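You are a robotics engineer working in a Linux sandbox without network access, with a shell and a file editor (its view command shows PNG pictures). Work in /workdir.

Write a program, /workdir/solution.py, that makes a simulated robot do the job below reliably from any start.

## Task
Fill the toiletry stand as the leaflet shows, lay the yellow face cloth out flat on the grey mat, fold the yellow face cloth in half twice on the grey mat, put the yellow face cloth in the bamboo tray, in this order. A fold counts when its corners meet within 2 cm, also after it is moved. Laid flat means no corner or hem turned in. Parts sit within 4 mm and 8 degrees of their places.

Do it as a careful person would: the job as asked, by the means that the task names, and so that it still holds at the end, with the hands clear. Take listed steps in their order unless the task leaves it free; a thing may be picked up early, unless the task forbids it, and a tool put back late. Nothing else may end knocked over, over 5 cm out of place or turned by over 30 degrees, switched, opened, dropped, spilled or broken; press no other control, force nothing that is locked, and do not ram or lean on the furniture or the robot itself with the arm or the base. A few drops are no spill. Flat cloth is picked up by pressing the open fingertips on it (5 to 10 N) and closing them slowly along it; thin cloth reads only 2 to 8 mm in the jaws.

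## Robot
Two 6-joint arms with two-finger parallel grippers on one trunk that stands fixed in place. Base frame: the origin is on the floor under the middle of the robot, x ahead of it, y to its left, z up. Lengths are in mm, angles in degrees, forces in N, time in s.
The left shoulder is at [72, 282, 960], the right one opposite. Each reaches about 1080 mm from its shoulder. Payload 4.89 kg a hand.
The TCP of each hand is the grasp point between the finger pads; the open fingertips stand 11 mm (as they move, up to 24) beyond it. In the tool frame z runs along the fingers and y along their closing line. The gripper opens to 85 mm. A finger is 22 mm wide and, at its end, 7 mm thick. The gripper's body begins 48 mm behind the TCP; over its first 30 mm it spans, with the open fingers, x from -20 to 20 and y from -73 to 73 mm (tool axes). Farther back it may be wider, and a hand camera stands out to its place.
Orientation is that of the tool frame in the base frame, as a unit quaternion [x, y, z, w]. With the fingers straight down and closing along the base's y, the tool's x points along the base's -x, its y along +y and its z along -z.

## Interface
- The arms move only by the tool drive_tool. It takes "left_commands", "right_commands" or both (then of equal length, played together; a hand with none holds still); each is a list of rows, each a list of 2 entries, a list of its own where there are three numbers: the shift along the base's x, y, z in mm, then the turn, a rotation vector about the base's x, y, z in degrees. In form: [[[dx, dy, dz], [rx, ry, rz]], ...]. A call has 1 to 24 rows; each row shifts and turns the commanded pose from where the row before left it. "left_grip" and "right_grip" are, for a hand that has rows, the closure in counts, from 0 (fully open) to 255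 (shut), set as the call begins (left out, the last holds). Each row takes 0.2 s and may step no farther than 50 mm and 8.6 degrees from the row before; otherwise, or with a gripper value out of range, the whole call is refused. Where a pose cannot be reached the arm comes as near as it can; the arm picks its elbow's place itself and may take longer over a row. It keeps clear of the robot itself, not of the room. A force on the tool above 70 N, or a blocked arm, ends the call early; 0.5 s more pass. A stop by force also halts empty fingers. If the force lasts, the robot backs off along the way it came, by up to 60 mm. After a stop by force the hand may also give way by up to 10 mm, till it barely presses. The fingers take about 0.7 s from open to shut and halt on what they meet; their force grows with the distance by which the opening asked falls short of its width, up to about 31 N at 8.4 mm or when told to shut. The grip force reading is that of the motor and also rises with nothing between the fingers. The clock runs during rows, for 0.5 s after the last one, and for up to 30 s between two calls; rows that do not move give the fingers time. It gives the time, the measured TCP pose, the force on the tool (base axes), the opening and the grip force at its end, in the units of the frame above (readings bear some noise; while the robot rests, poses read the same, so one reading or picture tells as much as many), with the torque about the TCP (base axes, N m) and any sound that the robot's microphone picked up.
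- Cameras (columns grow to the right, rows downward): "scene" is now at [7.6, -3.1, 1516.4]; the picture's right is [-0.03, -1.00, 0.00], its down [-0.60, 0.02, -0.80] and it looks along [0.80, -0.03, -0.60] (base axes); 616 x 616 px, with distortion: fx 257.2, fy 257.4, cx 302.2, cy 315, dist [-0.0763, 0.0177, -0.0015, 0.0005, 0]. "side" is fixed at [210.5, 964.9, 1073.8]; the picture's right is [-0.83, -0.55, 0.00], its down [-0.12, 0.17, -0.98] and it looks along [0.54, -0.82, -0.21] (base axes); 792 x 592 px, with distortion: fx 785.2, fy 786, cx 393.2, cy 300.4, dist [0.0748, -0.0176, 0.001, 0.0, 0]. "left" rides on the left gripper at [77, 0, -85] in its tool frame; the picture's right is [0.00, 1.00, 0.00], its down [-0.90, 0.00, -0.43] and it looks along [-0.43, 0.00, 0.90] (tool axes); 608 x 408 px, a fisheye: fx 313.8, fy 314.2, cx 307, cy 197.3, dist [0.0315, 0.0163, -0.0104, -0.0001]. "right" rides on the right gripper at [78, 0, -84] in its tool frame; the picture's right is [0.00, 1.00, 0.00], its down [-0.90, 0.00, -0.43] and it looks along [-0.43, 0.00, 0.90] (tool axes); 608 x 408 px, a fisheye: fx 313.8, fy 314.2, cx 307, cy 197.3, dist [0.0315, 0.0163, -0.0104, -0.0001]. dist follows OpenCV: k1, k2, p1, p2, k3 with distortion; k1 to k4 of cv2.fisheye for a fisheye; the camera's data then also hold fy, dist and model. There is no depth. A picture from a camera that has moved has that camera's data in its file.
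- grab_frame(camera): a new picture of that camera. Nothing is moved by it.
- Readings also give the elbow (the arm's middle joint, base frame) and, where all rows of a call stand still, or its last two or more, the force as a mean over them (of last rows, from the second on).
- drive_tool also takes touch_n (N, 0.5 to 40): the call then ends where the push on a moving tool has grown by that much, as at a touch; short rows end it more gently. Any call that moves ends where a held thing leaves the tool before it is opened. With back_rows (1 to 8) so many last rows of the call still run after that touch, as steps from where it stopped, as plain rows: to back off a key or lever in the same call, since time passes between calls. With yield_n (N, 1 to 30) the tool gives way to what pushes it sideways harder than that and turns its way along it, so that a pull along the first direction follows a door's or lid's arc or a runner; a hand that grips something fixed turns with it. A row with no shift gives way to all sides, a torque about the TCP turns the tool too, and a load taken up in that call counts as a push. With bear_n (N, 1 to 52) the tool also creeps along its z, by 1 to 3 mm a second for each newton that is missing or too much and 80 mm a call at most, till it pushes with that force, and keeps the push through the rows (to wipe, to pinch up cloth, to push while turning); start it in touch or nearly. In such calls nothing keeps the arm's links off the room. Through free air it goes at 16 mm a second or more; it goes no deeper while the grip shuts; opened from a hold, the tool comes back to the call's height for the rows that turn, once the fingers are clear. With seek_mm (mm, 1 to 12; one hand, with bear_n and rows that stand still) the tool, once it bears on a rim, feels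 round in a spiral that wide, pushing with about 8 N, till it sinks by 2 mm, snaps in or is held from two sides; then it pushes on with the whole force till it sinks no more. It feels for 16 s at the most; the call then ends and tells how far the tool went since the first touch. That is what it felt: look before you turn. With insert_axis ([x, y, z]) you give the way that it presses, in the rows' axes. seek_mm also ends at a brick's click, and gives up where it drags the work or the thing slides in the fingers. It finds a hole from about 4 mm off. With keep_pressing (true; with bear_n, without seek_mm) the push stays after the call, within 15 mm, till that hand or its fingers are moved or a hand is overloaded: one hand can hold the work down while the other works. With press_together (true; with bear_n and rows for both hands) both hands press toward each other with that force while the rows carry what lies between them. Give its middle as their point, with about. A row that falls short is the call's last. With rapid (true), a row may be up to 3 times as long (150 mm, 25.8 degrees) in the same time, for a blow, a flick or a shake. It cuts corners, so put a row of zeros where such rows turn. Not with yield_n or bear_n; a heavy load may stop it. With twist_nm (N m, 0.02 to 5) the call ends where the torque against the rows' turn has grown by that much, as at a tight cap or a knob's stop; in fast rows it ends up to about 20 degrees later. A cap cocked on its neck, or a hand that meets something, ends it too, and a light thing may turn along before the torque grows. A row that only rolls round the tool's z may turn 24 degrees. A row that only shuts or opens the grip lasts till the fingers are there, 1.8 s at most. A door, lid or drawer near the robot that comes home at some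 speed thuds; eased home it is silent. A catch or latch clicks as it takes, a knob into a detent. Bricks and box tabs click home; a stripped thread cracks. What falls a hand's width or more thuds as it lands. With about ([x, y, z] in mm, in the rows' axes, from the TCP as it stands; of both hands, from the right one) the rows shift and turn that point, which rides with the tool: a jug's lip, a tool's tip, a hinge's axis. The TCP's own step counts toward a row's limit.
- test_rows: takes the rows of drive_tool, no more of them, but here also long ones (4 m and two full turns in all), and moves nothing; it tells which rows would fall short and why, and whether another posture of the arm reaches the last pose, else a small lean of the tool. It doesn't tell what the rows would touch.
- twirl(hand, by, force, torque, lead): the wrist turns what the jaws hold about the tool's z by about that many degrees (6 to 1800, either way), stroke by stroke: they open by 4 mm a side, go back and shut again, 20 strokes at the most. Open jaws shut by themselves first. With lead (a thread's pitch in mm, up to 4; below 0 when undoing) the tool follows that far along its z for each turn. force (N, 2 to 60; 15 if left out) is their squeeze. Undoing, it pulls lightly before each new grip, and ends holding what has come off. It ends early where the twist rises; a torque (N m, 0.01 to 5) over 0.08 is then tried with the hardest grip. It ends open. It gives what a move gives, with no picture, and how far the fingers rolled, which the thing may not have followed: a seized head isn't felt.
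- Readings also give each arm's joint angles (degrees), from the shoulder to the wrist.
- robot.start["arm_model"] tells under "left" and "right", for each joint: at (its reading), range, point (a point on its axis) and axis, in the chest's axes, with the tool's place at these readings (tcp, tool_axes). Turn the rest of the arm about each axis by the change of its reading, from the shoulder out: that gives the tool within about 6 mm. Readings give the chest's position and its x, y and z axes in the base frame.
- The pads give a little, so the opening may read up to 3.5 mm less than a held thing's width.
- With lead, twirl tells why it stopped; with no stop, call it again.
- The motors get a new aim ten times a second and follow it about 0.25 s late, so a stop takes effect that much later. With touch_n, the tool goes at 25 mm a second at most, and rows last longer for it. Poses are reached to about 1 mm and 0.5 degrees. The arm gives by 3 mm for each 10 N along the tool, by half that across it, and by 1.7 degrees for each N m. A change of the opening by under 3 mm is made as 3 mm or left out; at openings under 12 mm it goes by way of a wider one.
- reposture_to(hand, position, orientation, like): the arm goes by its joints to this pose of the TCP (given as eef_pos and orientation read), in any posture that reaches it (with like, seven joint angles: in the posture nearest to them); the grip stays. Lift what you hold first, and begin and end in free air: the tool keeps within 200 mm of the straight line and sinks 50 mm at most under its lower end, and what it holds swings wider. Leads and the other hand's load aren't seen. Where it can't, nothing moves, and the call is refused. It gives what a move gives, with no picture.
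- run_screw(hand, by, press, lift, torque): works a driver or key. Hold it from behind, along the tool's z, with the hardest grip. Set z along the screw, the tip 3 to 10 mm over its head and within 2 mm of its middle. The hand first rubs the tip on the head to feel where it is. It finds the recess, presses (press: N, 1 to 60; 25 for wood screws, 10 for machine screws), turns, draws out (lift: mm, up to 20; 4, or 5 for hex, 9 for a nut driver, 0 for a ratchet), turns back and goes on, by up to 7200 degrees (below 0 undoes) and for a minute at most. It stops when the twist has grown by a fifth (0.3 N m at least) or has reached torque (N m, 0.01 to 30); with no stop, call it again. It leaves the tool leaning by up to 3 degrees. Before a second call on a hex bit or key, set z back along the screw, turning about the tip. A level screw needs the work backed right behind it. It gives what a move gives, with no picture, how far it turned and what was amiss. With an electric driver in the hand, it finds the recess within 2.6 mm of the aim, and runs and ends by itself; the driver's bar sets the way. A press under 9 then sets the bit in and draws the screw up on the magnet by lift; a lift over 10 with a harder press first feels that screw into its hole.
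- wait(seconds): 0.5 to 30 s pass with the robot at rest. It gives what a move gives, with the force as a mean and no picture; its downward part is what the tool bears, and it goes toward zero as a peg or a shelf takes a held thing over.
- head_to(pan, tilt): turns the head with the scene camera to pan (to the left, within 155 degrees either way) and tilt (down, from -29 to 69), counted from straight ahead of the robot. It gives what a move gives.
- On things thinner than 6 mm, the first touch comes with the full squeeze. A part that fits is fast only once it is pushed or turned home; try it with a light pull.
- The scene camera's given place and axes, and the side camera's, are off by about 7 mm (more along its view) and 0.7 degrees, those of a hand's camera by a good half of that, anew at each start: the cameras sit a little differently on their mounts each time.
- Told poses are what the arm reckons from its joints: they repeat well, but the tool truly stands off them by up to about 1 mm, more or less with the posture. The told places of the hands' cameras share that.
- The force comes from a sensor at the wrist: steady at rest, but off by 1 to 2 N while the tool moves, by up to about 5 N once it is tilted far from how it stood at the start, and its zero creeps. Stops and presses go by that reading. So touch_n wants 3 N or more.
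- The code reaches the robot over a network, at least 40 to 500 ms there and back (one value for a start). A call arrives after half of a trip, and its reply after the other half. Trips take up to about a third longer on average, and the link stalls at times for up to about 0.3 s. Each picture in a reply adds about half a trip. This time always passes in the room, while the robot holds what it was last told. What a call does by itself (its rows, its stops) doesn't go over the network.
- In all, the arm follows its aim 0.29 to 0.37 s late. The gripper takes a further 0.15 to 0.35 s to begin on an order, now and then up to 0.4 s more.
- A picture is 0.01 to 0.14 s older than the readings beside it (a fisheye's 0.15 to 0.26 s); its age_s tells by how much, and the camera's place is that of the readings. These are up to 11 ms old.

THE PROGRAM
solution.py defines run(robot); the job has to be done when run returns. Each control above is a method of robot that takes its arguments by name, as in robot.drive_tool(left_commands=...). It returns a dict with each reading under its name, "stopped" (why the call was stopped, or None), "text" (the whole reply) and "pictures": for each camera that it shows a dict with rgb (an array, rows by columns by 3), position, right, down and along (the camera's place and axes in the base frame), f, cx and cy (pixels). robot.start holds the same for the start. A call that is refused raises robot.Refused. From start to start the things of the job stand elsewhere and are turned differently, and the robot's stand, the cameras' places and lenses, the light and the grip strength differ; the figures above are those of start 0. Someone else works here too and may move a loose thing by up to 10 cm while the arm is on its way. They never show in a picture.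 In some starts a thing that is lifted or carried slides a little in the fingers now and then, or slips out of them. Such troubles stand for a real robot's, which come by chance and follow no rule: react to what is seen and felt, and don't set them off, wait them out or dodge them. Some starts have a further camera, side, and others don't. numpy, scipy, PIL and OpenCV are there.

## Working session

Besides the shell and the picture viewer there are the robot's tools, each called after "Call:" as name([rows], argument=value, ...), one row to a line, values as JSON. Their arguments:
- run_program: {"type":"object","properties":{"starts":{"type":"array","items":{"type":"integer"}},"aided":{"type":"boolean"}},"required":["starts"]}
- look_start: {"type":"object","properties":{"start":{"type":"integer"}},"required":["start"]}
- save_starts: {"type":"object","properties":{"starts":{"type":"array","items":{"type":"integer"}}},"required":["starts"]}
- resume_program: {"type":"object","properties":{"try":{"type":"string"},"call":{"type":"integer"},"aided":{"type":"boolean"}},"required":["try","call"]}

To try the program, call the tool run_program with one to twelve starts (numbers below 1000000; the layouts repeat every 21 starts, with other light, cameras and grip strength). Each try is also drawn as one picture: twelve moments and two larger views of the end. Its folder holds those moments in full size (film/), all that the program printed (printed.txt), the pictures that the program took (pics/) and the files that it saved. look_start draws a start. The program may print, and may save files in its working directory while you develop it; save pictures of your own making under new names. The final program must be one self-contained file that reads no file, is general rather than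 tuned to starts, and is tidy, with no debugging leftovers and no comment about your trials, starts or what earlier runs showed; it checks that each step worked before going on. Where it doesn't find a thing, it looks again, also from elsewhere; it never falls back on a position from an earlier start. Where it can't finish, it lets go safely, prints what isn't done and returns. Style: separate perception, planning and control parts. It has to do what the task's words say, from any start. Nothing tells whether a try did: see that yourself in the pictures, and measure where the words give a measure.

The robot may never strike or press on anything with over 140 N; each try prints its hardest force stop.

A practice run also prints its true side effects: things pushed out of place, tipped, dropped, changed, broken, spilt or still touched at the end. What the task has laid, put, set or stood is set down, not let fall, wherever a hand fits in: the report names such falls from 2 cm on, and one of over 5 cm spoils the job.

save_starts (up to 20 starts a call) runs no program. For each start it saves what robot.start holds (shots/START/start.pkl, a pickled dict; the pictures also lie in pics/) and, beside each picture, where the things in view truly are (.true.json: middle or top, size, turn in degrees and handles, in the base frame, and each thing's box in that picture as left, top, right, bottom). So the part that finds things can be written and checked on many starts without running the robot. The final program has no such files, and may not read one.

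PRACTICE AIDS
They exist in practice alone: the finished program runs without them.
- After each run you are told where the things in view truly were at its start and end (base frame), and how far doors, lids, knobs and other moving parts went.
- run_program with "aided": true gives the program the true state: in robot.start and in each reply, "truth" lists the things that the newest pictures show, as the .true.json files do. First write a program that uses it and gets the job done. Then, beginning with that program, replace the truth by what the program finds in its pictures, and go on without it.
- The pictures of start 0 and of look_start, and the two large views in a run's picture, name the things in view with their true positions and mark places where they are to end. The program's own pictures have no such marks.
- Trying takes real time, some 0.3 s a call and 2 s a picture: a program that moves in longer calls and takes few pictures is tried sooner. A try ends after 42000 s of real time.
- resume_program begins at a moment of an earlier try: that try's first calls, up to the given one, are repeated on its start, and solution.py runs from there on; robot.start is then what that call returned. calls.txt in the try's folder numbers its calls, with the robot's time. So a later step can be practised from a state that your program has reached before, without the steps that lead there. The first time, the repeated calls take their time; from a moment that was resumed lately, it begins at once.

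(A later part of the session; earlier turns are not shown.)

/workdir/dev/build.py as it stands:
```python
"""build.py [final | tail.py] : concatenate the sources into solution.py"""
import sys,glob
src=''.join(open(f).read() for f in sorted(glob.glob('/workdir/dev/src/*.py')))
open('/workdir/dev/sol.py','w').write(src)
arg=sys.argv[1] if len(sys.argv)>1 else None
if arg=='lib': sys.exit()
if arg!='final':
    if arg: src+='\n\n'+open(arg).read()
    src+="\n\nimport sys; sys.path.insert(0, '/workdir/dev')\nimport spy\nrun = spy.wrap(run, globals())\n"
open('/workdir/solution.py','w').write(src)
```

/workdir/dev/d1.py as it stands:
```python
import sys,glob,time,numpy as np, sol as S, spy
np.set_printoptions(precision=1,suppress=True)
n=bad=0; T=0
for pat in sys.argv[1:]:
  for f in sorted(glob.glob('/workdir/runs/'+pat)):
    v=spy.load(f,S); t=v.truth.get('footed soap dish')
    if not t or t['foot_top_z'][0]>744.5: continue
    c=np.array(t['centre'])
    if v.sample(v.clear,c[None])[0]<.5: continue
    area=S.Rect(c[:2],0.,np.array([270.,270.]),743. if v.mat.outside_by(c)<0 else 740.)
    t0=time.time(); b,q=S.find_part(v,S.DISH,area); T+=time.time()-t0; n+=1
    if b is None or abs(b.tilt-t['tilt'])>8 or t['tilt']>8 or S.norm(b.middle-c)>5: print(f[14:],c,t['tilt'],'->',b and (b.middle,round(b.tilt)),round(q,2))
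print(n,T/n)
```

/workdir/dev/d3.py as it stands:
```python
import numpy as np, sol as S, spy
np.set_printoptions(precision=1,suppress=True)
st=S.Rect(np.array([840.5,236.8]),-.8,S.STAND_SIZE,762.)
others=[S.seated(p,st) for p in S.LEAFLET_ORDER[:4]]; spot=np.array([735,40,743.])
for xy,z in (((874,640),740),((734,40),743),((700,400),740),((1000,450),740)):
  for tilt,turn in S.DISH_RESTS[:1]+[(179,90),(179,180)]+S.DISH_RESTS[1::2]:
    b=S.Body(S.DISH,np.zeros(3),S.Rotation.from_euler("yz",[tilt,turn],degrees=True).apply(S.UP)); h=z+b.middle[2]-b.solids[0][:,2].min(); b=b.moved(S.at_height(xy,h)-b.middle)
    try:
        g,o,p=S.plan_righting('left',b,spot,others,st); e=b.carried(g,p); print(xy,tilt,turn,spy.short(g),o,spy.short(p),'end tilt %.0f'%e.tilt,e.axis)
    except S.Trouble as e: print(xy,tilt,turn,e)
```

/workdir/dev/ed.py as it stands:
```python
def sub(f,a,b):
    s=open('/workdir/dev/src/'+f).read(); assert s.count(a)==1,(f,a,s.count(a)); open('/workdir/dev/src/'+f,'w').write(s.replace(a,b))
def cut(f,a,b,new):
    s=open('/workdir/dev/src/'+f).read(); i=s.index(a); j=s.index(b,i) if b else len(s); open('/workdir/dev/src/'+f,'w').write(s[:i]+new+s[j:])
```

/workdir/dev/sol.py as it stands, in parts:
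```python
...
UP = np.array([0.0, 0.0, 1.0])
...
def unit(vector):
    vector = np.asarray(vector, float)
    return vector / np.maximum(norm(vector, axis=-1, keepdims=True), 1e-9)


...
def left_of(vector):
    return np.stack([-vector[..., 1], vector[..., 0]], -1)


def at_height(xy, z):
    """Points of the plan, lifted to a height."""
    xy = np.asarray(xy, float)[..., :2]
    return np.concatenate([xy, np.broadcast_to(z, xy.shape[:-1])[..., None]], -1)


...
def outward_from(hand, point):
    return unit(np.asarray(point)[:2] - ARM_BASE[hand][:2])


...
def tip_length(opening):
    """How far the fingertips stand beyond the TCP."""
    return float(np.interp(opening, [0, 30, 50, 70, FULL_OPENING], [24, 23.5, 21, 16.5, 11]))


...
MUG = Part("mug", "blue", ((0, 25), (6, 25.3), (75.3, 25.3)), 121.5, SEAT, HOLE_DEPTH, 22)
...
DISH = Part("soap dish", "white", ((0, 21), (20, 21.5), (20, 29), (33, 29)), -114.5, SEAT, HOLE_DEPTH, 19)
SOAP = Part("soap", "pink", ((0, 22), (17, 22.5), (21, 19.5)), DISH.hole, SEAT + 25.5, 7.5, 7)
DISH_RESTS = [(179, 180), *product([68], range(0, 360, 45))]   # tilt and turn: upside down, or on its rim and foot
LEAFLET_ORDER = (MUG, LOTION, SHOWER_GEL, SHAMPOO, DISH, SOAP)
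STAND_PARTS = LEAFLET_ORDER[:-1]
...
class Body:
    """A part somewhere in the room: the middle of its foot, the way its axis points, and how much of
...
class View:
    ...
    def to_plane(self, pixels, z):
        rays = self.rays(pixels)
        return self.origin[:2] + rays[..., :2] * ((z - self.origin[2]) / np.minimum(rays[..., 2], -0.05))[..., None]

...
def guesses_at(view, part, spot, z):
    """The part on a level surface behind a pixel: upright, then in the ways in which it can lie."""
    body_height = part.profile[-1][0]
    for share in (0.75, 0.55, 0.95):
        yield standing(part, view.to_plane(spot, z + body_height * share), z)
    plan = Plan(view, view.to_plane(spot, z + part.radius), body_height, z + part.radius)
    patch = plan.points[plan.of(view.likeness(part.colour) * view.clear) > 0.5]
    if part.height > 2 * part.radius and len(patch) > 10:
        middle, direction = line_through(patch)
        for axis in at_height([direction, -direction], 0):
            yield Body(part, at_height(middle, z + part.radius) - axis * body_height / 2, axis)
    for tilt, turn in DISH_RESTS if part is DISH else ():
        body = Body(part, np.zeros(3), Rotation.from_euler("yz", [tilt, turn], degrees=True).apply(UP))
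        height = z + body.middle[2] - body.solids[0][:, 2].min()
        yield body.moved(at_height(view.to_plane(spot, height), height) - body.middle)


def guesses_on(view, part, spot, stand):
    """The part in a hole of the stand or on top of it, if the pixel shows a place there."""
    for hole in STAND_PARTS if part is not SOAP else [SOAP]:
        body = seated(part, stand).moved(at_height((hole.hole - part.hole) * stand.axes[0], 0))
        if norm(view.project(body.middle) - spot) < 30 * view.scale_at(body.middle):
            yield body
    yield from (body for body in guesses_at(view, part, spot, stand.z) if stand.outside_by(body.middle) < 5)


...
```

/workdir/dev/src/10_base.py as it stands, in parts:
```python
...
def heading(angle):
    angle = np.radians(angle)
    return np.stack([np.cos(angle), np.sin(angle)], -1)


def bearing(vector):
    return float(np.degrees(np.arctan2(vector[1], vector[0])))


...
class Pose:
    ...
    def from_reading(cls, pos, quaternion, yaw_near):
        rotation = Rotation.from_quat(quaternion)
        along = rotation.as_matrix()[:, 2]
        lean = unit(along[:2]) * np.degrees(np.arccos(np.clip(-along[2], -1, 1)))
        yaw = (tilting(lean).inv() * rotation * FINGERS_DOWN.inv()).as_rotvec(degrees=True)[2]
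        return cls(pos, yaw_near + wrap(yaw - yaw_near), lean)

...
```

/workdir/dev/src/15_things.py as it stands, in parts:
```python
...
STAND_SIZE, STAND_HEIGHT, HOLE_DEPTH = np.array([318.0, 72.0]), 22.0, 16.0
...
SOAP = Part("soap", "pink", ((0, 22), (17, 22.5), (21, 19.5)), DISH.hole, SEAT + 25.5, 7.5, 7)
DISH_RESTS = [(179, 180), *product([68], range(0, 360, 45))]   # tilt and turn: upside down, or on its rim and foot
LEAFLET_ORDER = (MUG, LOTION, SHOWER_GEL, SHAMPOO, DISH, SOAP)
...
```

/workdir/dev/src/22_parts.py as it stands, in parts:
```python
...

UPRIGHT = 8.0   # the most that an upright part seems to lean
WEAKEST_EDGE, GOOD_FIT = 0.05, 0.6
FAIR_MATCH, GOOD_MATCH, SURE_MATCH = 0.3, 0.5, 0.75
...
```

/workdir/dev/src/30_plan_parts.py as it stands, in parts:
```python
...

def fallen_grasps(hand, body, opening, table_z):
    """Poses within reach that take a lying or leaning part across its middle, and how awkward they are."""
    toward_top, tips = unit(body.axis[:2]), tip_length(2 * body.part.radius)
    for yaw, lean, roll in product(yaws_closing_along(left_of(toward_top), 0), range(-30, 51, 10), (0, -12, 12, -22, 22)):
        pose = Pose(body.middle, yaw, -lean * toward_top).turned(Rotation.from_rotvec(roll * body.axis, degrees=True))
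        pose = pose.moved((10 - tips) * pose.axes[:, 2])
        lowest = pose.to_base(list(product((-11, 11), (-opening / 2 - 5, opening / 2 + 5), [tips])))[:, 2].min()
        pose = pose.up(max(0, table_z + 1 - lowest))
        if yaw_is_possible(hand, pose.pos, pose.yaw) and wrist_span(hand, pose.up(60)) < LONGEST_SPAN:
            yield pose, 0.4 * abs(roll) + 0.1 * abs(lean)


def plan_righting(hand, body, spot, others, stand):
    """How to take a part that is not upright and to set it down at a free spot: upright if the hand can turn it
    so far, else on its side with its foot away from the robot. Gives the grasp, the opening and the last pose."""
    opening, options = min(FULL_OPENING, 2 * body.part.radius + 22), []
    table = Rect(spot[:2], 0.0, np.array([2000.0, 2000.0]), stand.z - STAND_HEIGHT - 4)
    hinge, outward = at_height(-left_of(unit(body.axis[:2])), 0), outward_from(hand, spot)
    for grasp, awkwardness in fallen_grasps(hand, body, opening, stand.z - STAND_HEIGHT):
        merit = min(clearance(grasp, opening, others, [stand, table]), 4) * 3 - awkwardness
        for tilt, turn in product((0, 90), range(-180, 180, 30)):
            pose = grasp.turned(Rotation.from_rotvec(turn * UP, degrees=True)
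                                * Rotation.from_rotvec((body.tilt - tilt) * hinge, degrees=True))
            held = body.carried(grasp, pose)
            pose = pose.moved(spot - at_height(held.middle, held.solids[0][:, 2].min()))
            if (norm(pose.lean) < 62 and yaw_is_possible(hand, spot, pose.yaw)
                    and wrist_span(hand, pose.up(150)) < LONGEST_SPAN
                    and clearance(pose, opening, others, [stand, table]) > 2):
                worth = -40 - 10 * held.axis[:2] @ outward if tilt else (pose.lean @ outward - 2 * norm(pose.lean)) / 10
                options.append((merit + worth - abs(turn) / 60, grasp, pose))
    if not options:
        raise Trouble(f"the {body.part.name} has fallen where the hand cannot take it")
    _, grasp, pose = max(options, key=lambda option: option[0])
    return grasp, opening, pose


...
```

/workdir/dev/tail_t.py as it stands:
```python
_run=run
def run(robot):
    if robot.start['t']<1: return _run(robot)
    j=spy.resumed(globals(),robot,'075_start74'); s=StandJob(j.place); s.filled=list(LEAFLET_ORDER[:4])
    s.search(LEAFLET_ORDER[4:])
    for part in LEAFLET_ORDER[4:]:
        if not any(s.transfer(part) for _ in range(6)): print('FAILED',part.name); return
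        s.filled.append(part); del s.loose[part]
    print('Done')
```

```bash
cd /workdir/dev; python3 - <<'EOF'
from ed import *
sub('15_things.py','[(179, 180), *product','[(180, 0), *product')
sub('30_plan_parts.py','''def fallen_grasps(hand, body, opening, table_z):
    """Poses within reach that take a lying or leaning part across its middle, and how awkward they are."""
    toward_top, tips = unit(body.axis[:2]), tip_length(2 * body.part.radius)
''','''def fallen_grasps(hand, body, toward_top, opening, table_z):
    """Poses within reach that take a lying or leaning part across its middle, and how awkward they are."""
    tips = tip_length(2 * body.part.radius)
''')
sub('30_plan_parts.py','''    hinge, outward = at_height(-left_of(unit(body.axis[:2])), 0), outward_from(hand, spot)
    for grasp, awkwardness in fallen_grasps(hand, body, opening, stand.z - STAND_HEIGHT):
''','''    toward_top = -outward_from(hand, body.foot) if body.tilt > UPSIDE_DOWN else unit(body.axis[:2])
    hinge, outward = at_height(-left_of(toward_top), 0), outward_from(hand, spot)
    for grasp, awkwardness in fallen_grasps(hand, body, toward_top, opening, stand.z - STAND_HEIGHT):
''')
sub('22_parts.py','''UPRIGHT = 8.0   # the most that an upright part seems to lean
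''','''UPRIGHT, UPSIDE_DOWN = 8.0, 160.0   # the most that an upright part seems to lean, and the least for an upturned one
''')
EOF
python3 build.py tail_t.py; sed -i 's/S.DISH_RESTS\[:1\]+\[(179,90),(179,180)\]+S.DISH_RESTS\[1::2\]/[(180,0),(172,0),(172,90)]/' d3.py; python3 d3.py
```

```text
(874, 640) 180 0 Pose([874.  640.  765.7] y15 l[0. 0.]) 80 Pose([735.   40.  768.7] y0 l[-0. -0.]) end tilt 180 [-0. -0. -1.]
(874, 640) 172 0 Pose([871.  639.2 769. ] y15 l[19.  5.]) 80 Pose([740.7  45.8 779.7] y45 l[-44. -44.]) end tilt 106 [-0.7 -0.7 -0.3]
(874, 640) 172 90 Pose([871.  639.2 769. ] y15 l[19.  5.]) 80 Pose([740.7  45.7 778.7] y45 l[-44. -44.]) end tilt 100 [-0.8 -0.6 -0.2]
(734, 40) 180 0 Pose([734.   40.  768.7] y-29 l[0. 0.]) 80 Pose([735.   40.  768.7] y-0 l[ 0. -0.]) end tilt 180 [ 0. -0. -1.]
(734, 40) 172 0 Pose([728.9  42.9 770.4] y-29 l[ 35. -20.]) 80 Pose([740.3  43.1 782. ] y31 l[-36. -21.]) end tilt 105 [-0.9 -0.4 -0.3]
(734, 40) 172 90 Pose([728.9  42.9 770.4] y-30 l[ 35. -20.]) 80 Pose([740.3  43.1 779.8] y30 l[-36. -21.]) end tilt 94 [-0.9 -0.4 -0.1]
(700, 400) 180 0 Pose([700.  400.  765.7] y-2 l[0. 0.]) 80 Pose([735.   40.  768.7] y-0 l[-0.  0.]) end tilt 180 [-0.  0. -1.]
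(700, 400) 172 0 Pose([695.4 400.1 768.3] y-2 l[30. -1.]) 80 Pose([734.8  32.8 781. ] y-92 l[ 2. 52.]) end tilt 106 [ 0.   1.  -0.3]
(700, 400) 172 90 Pose([696.9 400.1 769. ] y-2 l[20. -1.]) 80 Pose([739.3  46.9 778.2] y58 l[-33. -53.]) end tilt 98 [-0.6 -0.8 -0.1]
(1000, 450) 180 0 Pose([995.4 449.9 764.5] y2 l[30.  1.]) 80 Pose([738.8  47.  776.6] y62 l[-28. -53.]) end tilt 90 [-0.5 -0.9 -0. ]
(1000, 450) 172 0 Pose([994.1 449.8 767.4] y2 l[40.  1.]) 80 Pose([740.2  43.2 782.3] y32 l[-36. -22.]) end tilt 106 [-0.8 -0.5 -0.3]
(1000, 450) 172 90 Pose([994.1 449.8 767.4] y2 l[40.  1.]) 80 Pose([740.2  43.2 780.8] y32 l[-36. -22.]) end tilt 98 [-0.9 -0.4 -0.1]
```

Call:
resume_program(try="075_start74", call=157, aided=true)

```text
start 74: the program ran to its end; ended at 406 s after 55 calls; force stops 0; side effects: none; picture: runs/077_start74/film.png
truly, at the start (base frame, mm): toiletry stand middle [841.0, 236.0, 751.0], turned -91.0 degrees; footed soap dish middle [823.0, 554.0, 756.0], turned -127.0 degrees; shampoo bottle middle [978.0, 445.0, 782.0], turned 73.0 degrees; shower gel bottle middle [631.0, 359.0, 782.0], turned -128.0 degrees; lotion bottle middle [802.0, 311.0, 782.0], turned 77.0 degrees; tooth mug middle [793.0, 409.0, 777.0], turned -134.0 degrees; round guest soap middle [945.0, 363.0, 750.0], turned -151.0 degrees; yellow face cloth middle [983.0, -288.0, 760.0], its own corners [[1027.0, -189.0, 743.0], [1036.0, -332.0, 743.0], [1013.0, -389.0, 743.0], [862.0, -219.0, 747.0]], 34% lying open; grey mat top [785.0, 0.0, 743.0], turned -90.0 degrees; bamboo tray top [711.0, -346.0, 746.0], turned -99.0 degrees; bamboo tray middle [711.0, -346.0, 753.0], turned -99.0 degrees
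truly, at the end (base frame, mm): toiletry stand middle [841.0, 236.0, 751.0], turned -91.0 degrees; footed soap dish middle [726.0, 238.0, 762.0], turned 122.0 degrees; shampoo bottle middle [792.0, 237.0, 788.0], turned 58.0 degrees; shower gel bottle middle [846.0, 236.0, 788.0], turned -136.0 degrees; lotion bottle middle [901.0, 236.0, 788.0], turned 132.0 degrees; tooth mug middle [962.0, 234.0, 783.0], turned -130.0 degrees; round guest soap middle [726.0, 238.0, 782.0], turned -162.0 degrees; yellow face cloth middle [983.0, -288.0, 760.0], its own corners [[1027.0, -189.0, 743.0], [1036.0, -332.0, 743.0], [1013.0, -389.0, 743.0], [862.0, -219.0, 747.0]], 34% lying open; grey mat top [785.0, 0.0, 743.0], turned -90.0 degrees; bamboo tray top [711.0, -346.0, 746.0], turned -99.0 degrees; bamboo tray middle [711.0, -346.0, 753.0], turned -99.0 degrees
```

```bash
cd /workdir/runs/077_start74; grep -v "find_seated\|fit_stand" log.txt | cut -c1-170 | head -60
```

```text
      C [[1027, -189, 743], [1036, -332, 743], [1013, -389, 743], [862, -219, 747]] 0.34 795
[1] search t=300 L[ 674.5  330.4 1102.3] y0 l[0 0] F[0 0 0] w85.0 g0
[2] look left search
   > find_stand Rect([840.6 237. ], -0.83, [318.  72.], 762.00)
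[3] search t=304 L[ 784.9  400.2 1102.7] y0 l[0 0] F[-1 -1  0] w85.0 g0
[4] look left search
[5] inspect t=309 L[885.6 653.5 893. ] y15 l[0 0] F[0 0 1] w85.0 g0
[6] look left inspect
   > plan_righting (Pose([872.2 638.4 762.8] y15 l[19.  5.]), 80, Pose([742.6  47.5 782. ] y45 l[-40. -39.]))
[7] stand_up t=313 L[872.6 638.4 822.9] y15 l[19  5] F[-2  1  0] w80.1 g0
[8] stand_up t=316 L[872.6 638.6 763.2] y15 l[19  5] F[-2  1  0] w80.1 g0 touch_n=6
[9] stand_up t=318 L[872.5 638.7 763.2] y15 l[19  5] F[-2  1  0] w57.7 g24
[10] stand_up t=324 L[742.7  47.6 816.9] y45 l[-39 -40] F[ 2 -4 -1] w57.0 g23
      T footed soap dish [739.0, 43.0, 813.0] tilt 104
[11] stand_up t=327 L[742.3  47.4 778.5] y45 l[-40 -39] F[ 2 -4  2] w57.0 g23 touch_n=4 STOP row 16 (left hand): touch
      T footed soap dish [738.0, 43.0, 775.0] tilt 103
[12] let_go t=329 L[742.3  47.4 778.5] y45 l[-40 -39] F[ 2 -4  0] w72.8 g0
      T footed soap dish [774.0, 87.0, 759.0] tilt 0
[13] let_go t=331 L[742.5  47.3 910.5] y45 l[-40 -39] F[ 3 -4  0] w72.8 g0
[14] inspect t=336 L[735.3  40.2 893.1] y-29 l[0 0] F[0 0 1] w85.0 g0
[15] look left inspect
[16] take t=339 L[774.7  87.8 841.6] y-25 l[0 0] F[0 0 1] w85.0 g0
[17] look left take
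   > find_again Body(soap dish, [774.9  87.4 743. ], [0. 0. 1.], 0.00)
[18] take t=343 L[774.9  87.8 780.9] y-25 l[0 0] F[0 0 0] w85.0 g0 touch_n=8
[19] take t=345 L[774.8  87.8 781. ] y-25 l[0 0] F[0 0 0] w56.3 g23
   > plan_part_way [[774.9  87.4 786. ]
 [725.2 181.6 786. ]
 [726.1 238.6 786. ]]
[20] move_and_watch t=346 L[774.9  87.8 823.9] y-25 l[0 0] F[ 0  0 -1] w56.3 g24
      T footed soap dish [774.0, 88.0, 802.0] tilt 0
[21] look left move_and_watch
   > find_in_hand Body(soap dish, [775.   87.4 785.9], [-0. -0.  1.], 0.00)
[22] move_and_watch t=352 L[724.8 181.3 823.7] y-15 l[0 0] F[ 0  0 -1] w56.3 g23 touch_n=4
      T footed soap dish [724.0, 181.0, 802.0] tilt 0
[23] look left move_and_watch
   > find_in_hand Body(soap dish, [725.1 181.  785.7], [-0. -0.  1.], 0.00)
[24] move_and_watch t=356 L[725.9 238.9 824.1] y-15 l[0 0] F[ 0  0 -1] w56.3 g24 touch_n=4
      T footed soap dish [725.0, 239.0, 803.0] tilt 0
[25] look left move_and_watch
   > find_in_hand Body(soap dish, [726.2 238.6 786.1], [-0. -0.  1.], 0.00)
[26] move_and_watch t=357 L[725.9 238.7 820.1] y-16 l[0 0] F[0 0 0] w56.3 g24 touch_n=4
      T footed soap dish [725.0, 239.0, 799.0] tilt 0
[27] look left move_and_watch
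   > find_in_hand Body(soap dish, [726.2 238.1 782.1], [-0.  0.  1.], 0.00)
[28] insert t=359 L[725.8 238.9 805.8] y-15 l[0 0] F[ 0  0 -1] w56.3 g24
      T footed soap dish [725.0, 239.0, 784.0] tilt 0
[29] insert t=360 L[726.8 238.7 806.2] y-15 l[0 0] F[ 0  0 -1] w56.3 g24
[30] insert t=363 L[726.9 238.6 784.1] y-15 l[0 0] F[0 0 1] w56.3 g24 touch_n=4 STOP row 12 (left hand): touch
      T footed soap dish [726.0, 239.0, 763.0] tilt 0
[31] insert t=364 L[727.  238.6 784.1] y-15 l[0 0] F[0 0 2] w56.3 g24 touch_n=4 STOP row 3 (left hand): touch
[32] let_go t=365 L[726.9 238.6 784.1] y-15 l[0 0] F[0 0 1] w72.1 g0
[33] let_go t=368 L[727.  238.5 909.9] y-15 l[0 0] F[0 0 0] w72.1 g0
[34] look left is_seated
[35] inspect t=371 L[945.7 363.4 883.3] y-4 l[0 0] F[0 0 1] w84.7 g0
[36] look left inspect
[37] take t=373 L[945.7 363.3 828.7] y-4 l[0 0] F[0 0 1] w70.7 g0
[38] look left take
   > find_again Body(soap, [946.1 362.9 740. ], [0. 0. 1.], 0.00)
[39] take t=377 L[946.4 362.3 768.9] y-4 l[0 0] F[0 0 1] w70.7 g0 touch_n=8
```

```bash
cd /workdir/dev; python3 - <<'EOF'
from ed import *
sub('10_base.py','lean = unit(along[:2]) * np.degrees','lean = heading(bearing(along)) * np.degrees')
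EOF
python3 build.py tail_t.py; python3 d3.py
```

```text
(874, 640) 180 0 Pose([869.6 638.8 764.5] y15 l[29.  8.]) 80 Pose([740.6  45.6 776.6] y45 l[-42. -43.]) end tilt 90 [-0.7 -0.7 -0. ]
(874, 640) 172 0 Pose([871.  639.2 769. ] y15 l[19.  5.]) 80 Pose([740.7  45.8 779.7] y45 l[-44. -44.]) end tilt 106 [-0.7 -0.7 -0.3]
(874, 640) 172 90 Pose([871.  639.2 769. ] y15 l[19.  5.]) 80 Pose([740.7  45.7 778.7] y45 l[-44. -44.]) end tilt 100 [-0.8 -0.6 -0.2]
(734, 40) 180 0 Pose([730.   42.3 767.5] y-29 l[ 26. -15.]) 80 Pose([738.9  46.9 776.6] y61 l[-29. -52.]) end tilt 90 [-0.5 -0.9 -0. ]
(734, 40) 172 0 Pose([728.9  42.9 770.4] y-29 l[ 35. -20.]) 80 Pose([740.3  43.1 782. ] y31 l[-36. -21.]) end tilt 105 [-0.9 -0.4 -0.3]
(734, 40) 172 90 Pose([728.9  42.9 770.4] y-30 l[ 35. -20.]) 80 Pose([740.3  43.1 779.8] y30 l[-36. -21.]) end tilt 94 [-0.9 -0.4 -0.1]
(700, 400) 180 0 Pose([694.1 400.2 763.5] y-2 l[40. -1.]) 80 Pose([734.8  33.  777.9] y-92 l[ 2. 50.]) end tilt 90 [ 0.  1. -0.]
(700, 400) 172 0 Pose([695.4 400.1 768.3] y-2 l[30. -1.]) 80 Pose([734.8  32.8 781. ] y-92 l[ 2. 52.]) end tilt 106 [ 0.   1.  -0.3]
(700, 400) 172 90 Pose([696.9 400.1 769. ] y-2 l[20. -1.]) 80 Pose([739.3  46.9 778.2] y58 l[-33. -53.]) end tilt 98 [-0.6 -0.8 -0.1]
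(1000, 450) 180 0 Pose([995.4 449.9 764.5] y2 l[30.  1.]) 80 Pose([738.8  47.  776.6] y62 l[-28. -53.]) end tilt 90 [-0.5 -0.9 -0. ]
(1000, 450) 172 0 Pose([994.1 449.8 767.4] y2 l[40.  1.]) 80 Pose([740.2  43.2 782.3] y32 l[-36. -22.]) end tilt 106 [-0.8 -0.5 -0.3]
(1000, 450) 172 90 Pose([994.1 449.8 767.4] y2 l[40.  1.]) 80 Pose([740.2  43.2 780.8] y32 l[-36. -22.]) end tilt 98 [-0.9 -0.4 -0.1]
```

Call:
resume_program(try="075_start74", call=170, aided=true)

```text
start 74: the program ran to its end; ended at 441 s after 56 calls; force stops 0; side effects: none; picture: runs/078_start74/film.png
truly, at the start (base frame, mm): toiletry stand middle [841.0, 236.0, 751.0], turned -91.0 degrees; footed soap dish middle [823.0, 554.0, 756.0], turned -127.0 degrees; shampoo bottle middle [978.0, 445.0, 782.0], turned 73.0 degrees; shower gel bottle middle [631.0, 359.0, 782.0], turned -128.0 degrees; lotion bottle middle [802.0, 311.0, 782.0], turned 77.0 degrees; tooth mug middle [793.0, 409.0, 777.0], turned -134.0 degrees; round guest soap middle [945.0, 363.0, 750.0], turned -151.0 degrees; yellow face cloth middle [983.0, -288.0, 760.0], its own corners [[1027.0, -189.0, 743.0], [1036.0, -332.0, 743.0], [1013.0, -389.0, 743.0], [862.0, -219.0, 747.0]], 34% lying open; grey mat top [785.0, 0.0, 743.0], turned -90.0 degrees; bamboo tray top [711.0, -346.0, 746.0], turned -99.0 degrees; bamboo tray middle [711.0, -346.0, 753.0], turned -99.0 degrees
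truly, at the end (base frame, mm): toiletry stand middle [841.0, 236.0, 751.0], turned -91.0 degrees; footed soap dish middle [726.0, 237.0, 762.0], turned -126.0 degrees; shampoo bottle middle [792.0, 237.0, 788.0], turned 58.0 degrees; shower gel bottle middle [846.0, 236.0, 788.0], turned -136.0 degrees; lotion bottle middle [901.0, 236.0, 788.0], turned 132.0 degrees; tooth mug middle [962.0, 234.0, 783.0], turned -130.0 degrees; round guest soap middle [726.0, 238.0, 782.0], turned -161.0 degrees; yellow face cloth middle [983.0, -288.0, 760.0], its own corners [[1027.0, -189.0, 743.0], [1036.0, -332.0, 743.0], [1013.0, -389.0, 743.0], [862.0, -219.0, 747.0]], 34% lying open; grey mat top [785.0, 0.0, 743.0], turned -90.0 degrees; bamboo tray top [711.0, -346.0, 746.0], turned -99.0 degrees; bamboo tray middle [711.0, -346.0, 753.0], turned -99.0 degrees
```

```bash
cd /workdir/runs/078_start74; grep -v "find_seated\|fit_stand" log.txt | cut -c1-170 | sed -n 5,28p; cd /workdir/dev; python3 build.py
```

```text
[3] search t=335 L[ 785.2  400.  1102.2] y-0 l[0 0] F[0 0 0] w85.0 g0
[4] look left search
[5] inspect t=339 L[734.2  41.2 893.6] y-30 l[0 0] F[0 1 0] w85.0 g0
[6] look left inspect
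   > plan_righting (Pose([729.8  43.2 767.5] y-29 l[ 26. -15.]), 80, Pose([731.1  33.1 776.6] y-119 l[29. 52.]))
[7] stand_up t=342 L[730.1  43.  828.2] y-29 l[ 26 -15] F[-2 -1 -1] w80.5 g0
[8] stand_up t=346 L[730.1  43.2 766.7] y-30 l[ 26 -15] F[-2 -1 -1] w80.5 g0 touch_n=6
[9] stand_up t=348 L[730.1  43.3 766.9] y-30 l[ 26 -15] F[-2 -1 -1] w56.7 g24
[10] stand_up t=354 L[731.7  32.3 850.8] y-119 l[29 52] F[-4  6  0] w56.7 g24
      T footed soap dish [735.0, 38.0, 846.0] tilt 90
[11] stand_up t=355 L[731.8  32.3 811.6] y-119 l[29 52] F[-4  6  0] w56.7 g24
      T footed soap dish [735.0, 38.0, 807.0] tilt 90
[12] stand_up t=359 L[732.1  32.6 776. ] y-119 l[29 52] F[-4  6  1] w56.7 g24 touch_n=4 STOP row 15 (left hand): touch
      T footed soap dish [735.0, 39.0, 771.0] tilt 90
[13] let_go t=360 L[732.2  32.7 776. ] y-119 l[29 52] F[-4  6  0] w72.1 g0
      T footed soap dish [712.0, 2.0, 759.0] tilt 0
[14] let_go t=362 L[731.8  32.5 910. ] y-119 l[29 52] F[-4  6  0] w72.1 g0
[15] inspect t=368 L[735.3  39.8 893.1] y-30 l[0 0] F[0 0 0] w85.0 g0
[16] look left inspect
[17] take t=370 L[712.6   1.9 841. ] y-33 l[0 0] F[0 0 0] w85.0 g0
[18] look left take
   > find_again Body(soap dish, [712.4   1.6 743. ], [0. 0. 1.], 0.00)
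[19] take t=374 L[711.8   1.8 781.5] y-33 l[0 0] F[0 0 1] w85.0 g0 touch_n=8
[20] take t=376 L[711.8   1.7 781.6] y-33 l[0 0] F[0 0 1] w57.0 g24
```

```bash
cd /workdir/dev; python3 - <<'EOF'
from ed import *
cut('22_parts.py','    for tilt, turn in DISH_RESTS','\n\ndef guesses_on','''    if part is DISH:
        yield Body(part, at_height(view.to_plane(spot, z + body_height / 2), z + body_height), -UP)
''')
cut('15_things.py','DISH_RESTS =','LEAFLET_ORDER = (MUG','')
sub('22_parts.py','''upright, then in the ways in which it can lie."""''','''upright, on its side along the patch of its colour, or upturned."""''')
EOF
python3 build.py; sed -n '/^def guesses_at/,/^def guesses_on/p' sol.py; awk 'length>123' sol.py; python3 d1.py '075_start74/v*_inspect.pkl' '075_start74/v*_search.pkl' '07[678]_start74/v*_inspect.pkl' '075_start[56]*/v*_search.pkl'
```

```text
def guesses_at(view, part, spot, z):
    """The part on a level surface behind a pixel: upright, on its side along the patch of its colour, or upturned."""
    body_height = part.profile[-1][0]
    for share in (0.75, 0.55, 0.95):
        yield standing(part, view.to_plane(spot, z + body_height * share), z)
    plan = Plan(view, view.to_plane(spot, z + part.radius), body_height, z + part.radius)
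    patch = plan.points[plan.of(view.likeness(part.colour) * view.clear) > 0.5]
    if part.height > 2 * part.radius and len(patch) > 10:
        middle, direction = line_through(patch)
        for axis in at_height([direction, -direction], 0):
            yield Body(part, at_height(middle, z + part.radius) - axis * body_height / 2, axis)
    if part is DISH:
        yield Body(part, at_height(view.to_plane(spot, z + body_height / 2), z + body_height), -UP)


def guesses_on(view, part, spot, stand):
075_start74/v163_inspect.pkl [874. 640. 756.] 180 -> (array([874.4, 641.1, 756.5]), 180) 0.65
075_start74/v172_inspect.pkl [734.  39. 759.] 180 -> (array([734.4,  39.7, 759.5]), 180) 0.82
075_start74/v180_inspect.pkl [729.  31. 759.] 180 -> (array([729.4,  31.9, 759.5]), 180) 0.84
075_start74/v189_inspect.pkl [735.  42. 759.] 180 -> (array([735. ,  41.9, 759.5]), 180) 0.84
075_start74/v198_inspect.pkl [733.  42. 759.] 180 -> (array([733. ,  42.1, 759.5]), 180) 0.79
075_start74/v207_inspect.pkl [733.  41. 759.] 180 -> (array([733.7,  41.4, 759.5]), 180) 0.82
075_start74/v225_inspect.pkl [734.  42. 759.] 180 -> (array([734.2,  42. , 759.5]), 180) 0.79
075_start74/v033_search.pkl [823. 554. 756.] 0 -> (array([823.3, 554.4, 761.8]), 29) 0.68
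075_start74/v035_search.pkl [823. 554. 756.] 0 -> (array([836.8, 565.4, 736.8]), 159) 0.65
075_start74/v094_search.pkl [823. 554. 756.] 0 -> (array([830.5, 561.7, 756.5]), 180) 0.6
075_start74/v159_search.pkl [874. 640. 756.] 180 -> (array([867. , 633.9, 756.5]), 0) 0.56
075_start74/v161_search.pkl [874. 640. 756.] 180 -> (array([886.3, 653.3, 723.3]), 33) 0.82
076_start74/v006_inspect.pkl [874. 640. 756.] 180 -> (array([874.1, 641.4, 751.6]), 172) 0.78
077_start74/v006_inspect.pkl [874. 640. 756.] 180 -> (array([875.4, 639.4, 751.2]), 168) 0.78
078_start74/v006_inspect.pkl [734.  41. 759.] 180 -> (array([733.8,  40.9, 759.5]), 180) 0.85
075_start51/v035_search.pkl [728. 443. 756.] 0 -> (array([732. , 451.7, 756.5]), 180) 0.84
075_start69/v035_search.pkl [877. 377. 756.] 0 -> (array([886.9, 376.2, 756.5]), 180) 0.86
43 0.10726608232010243
```

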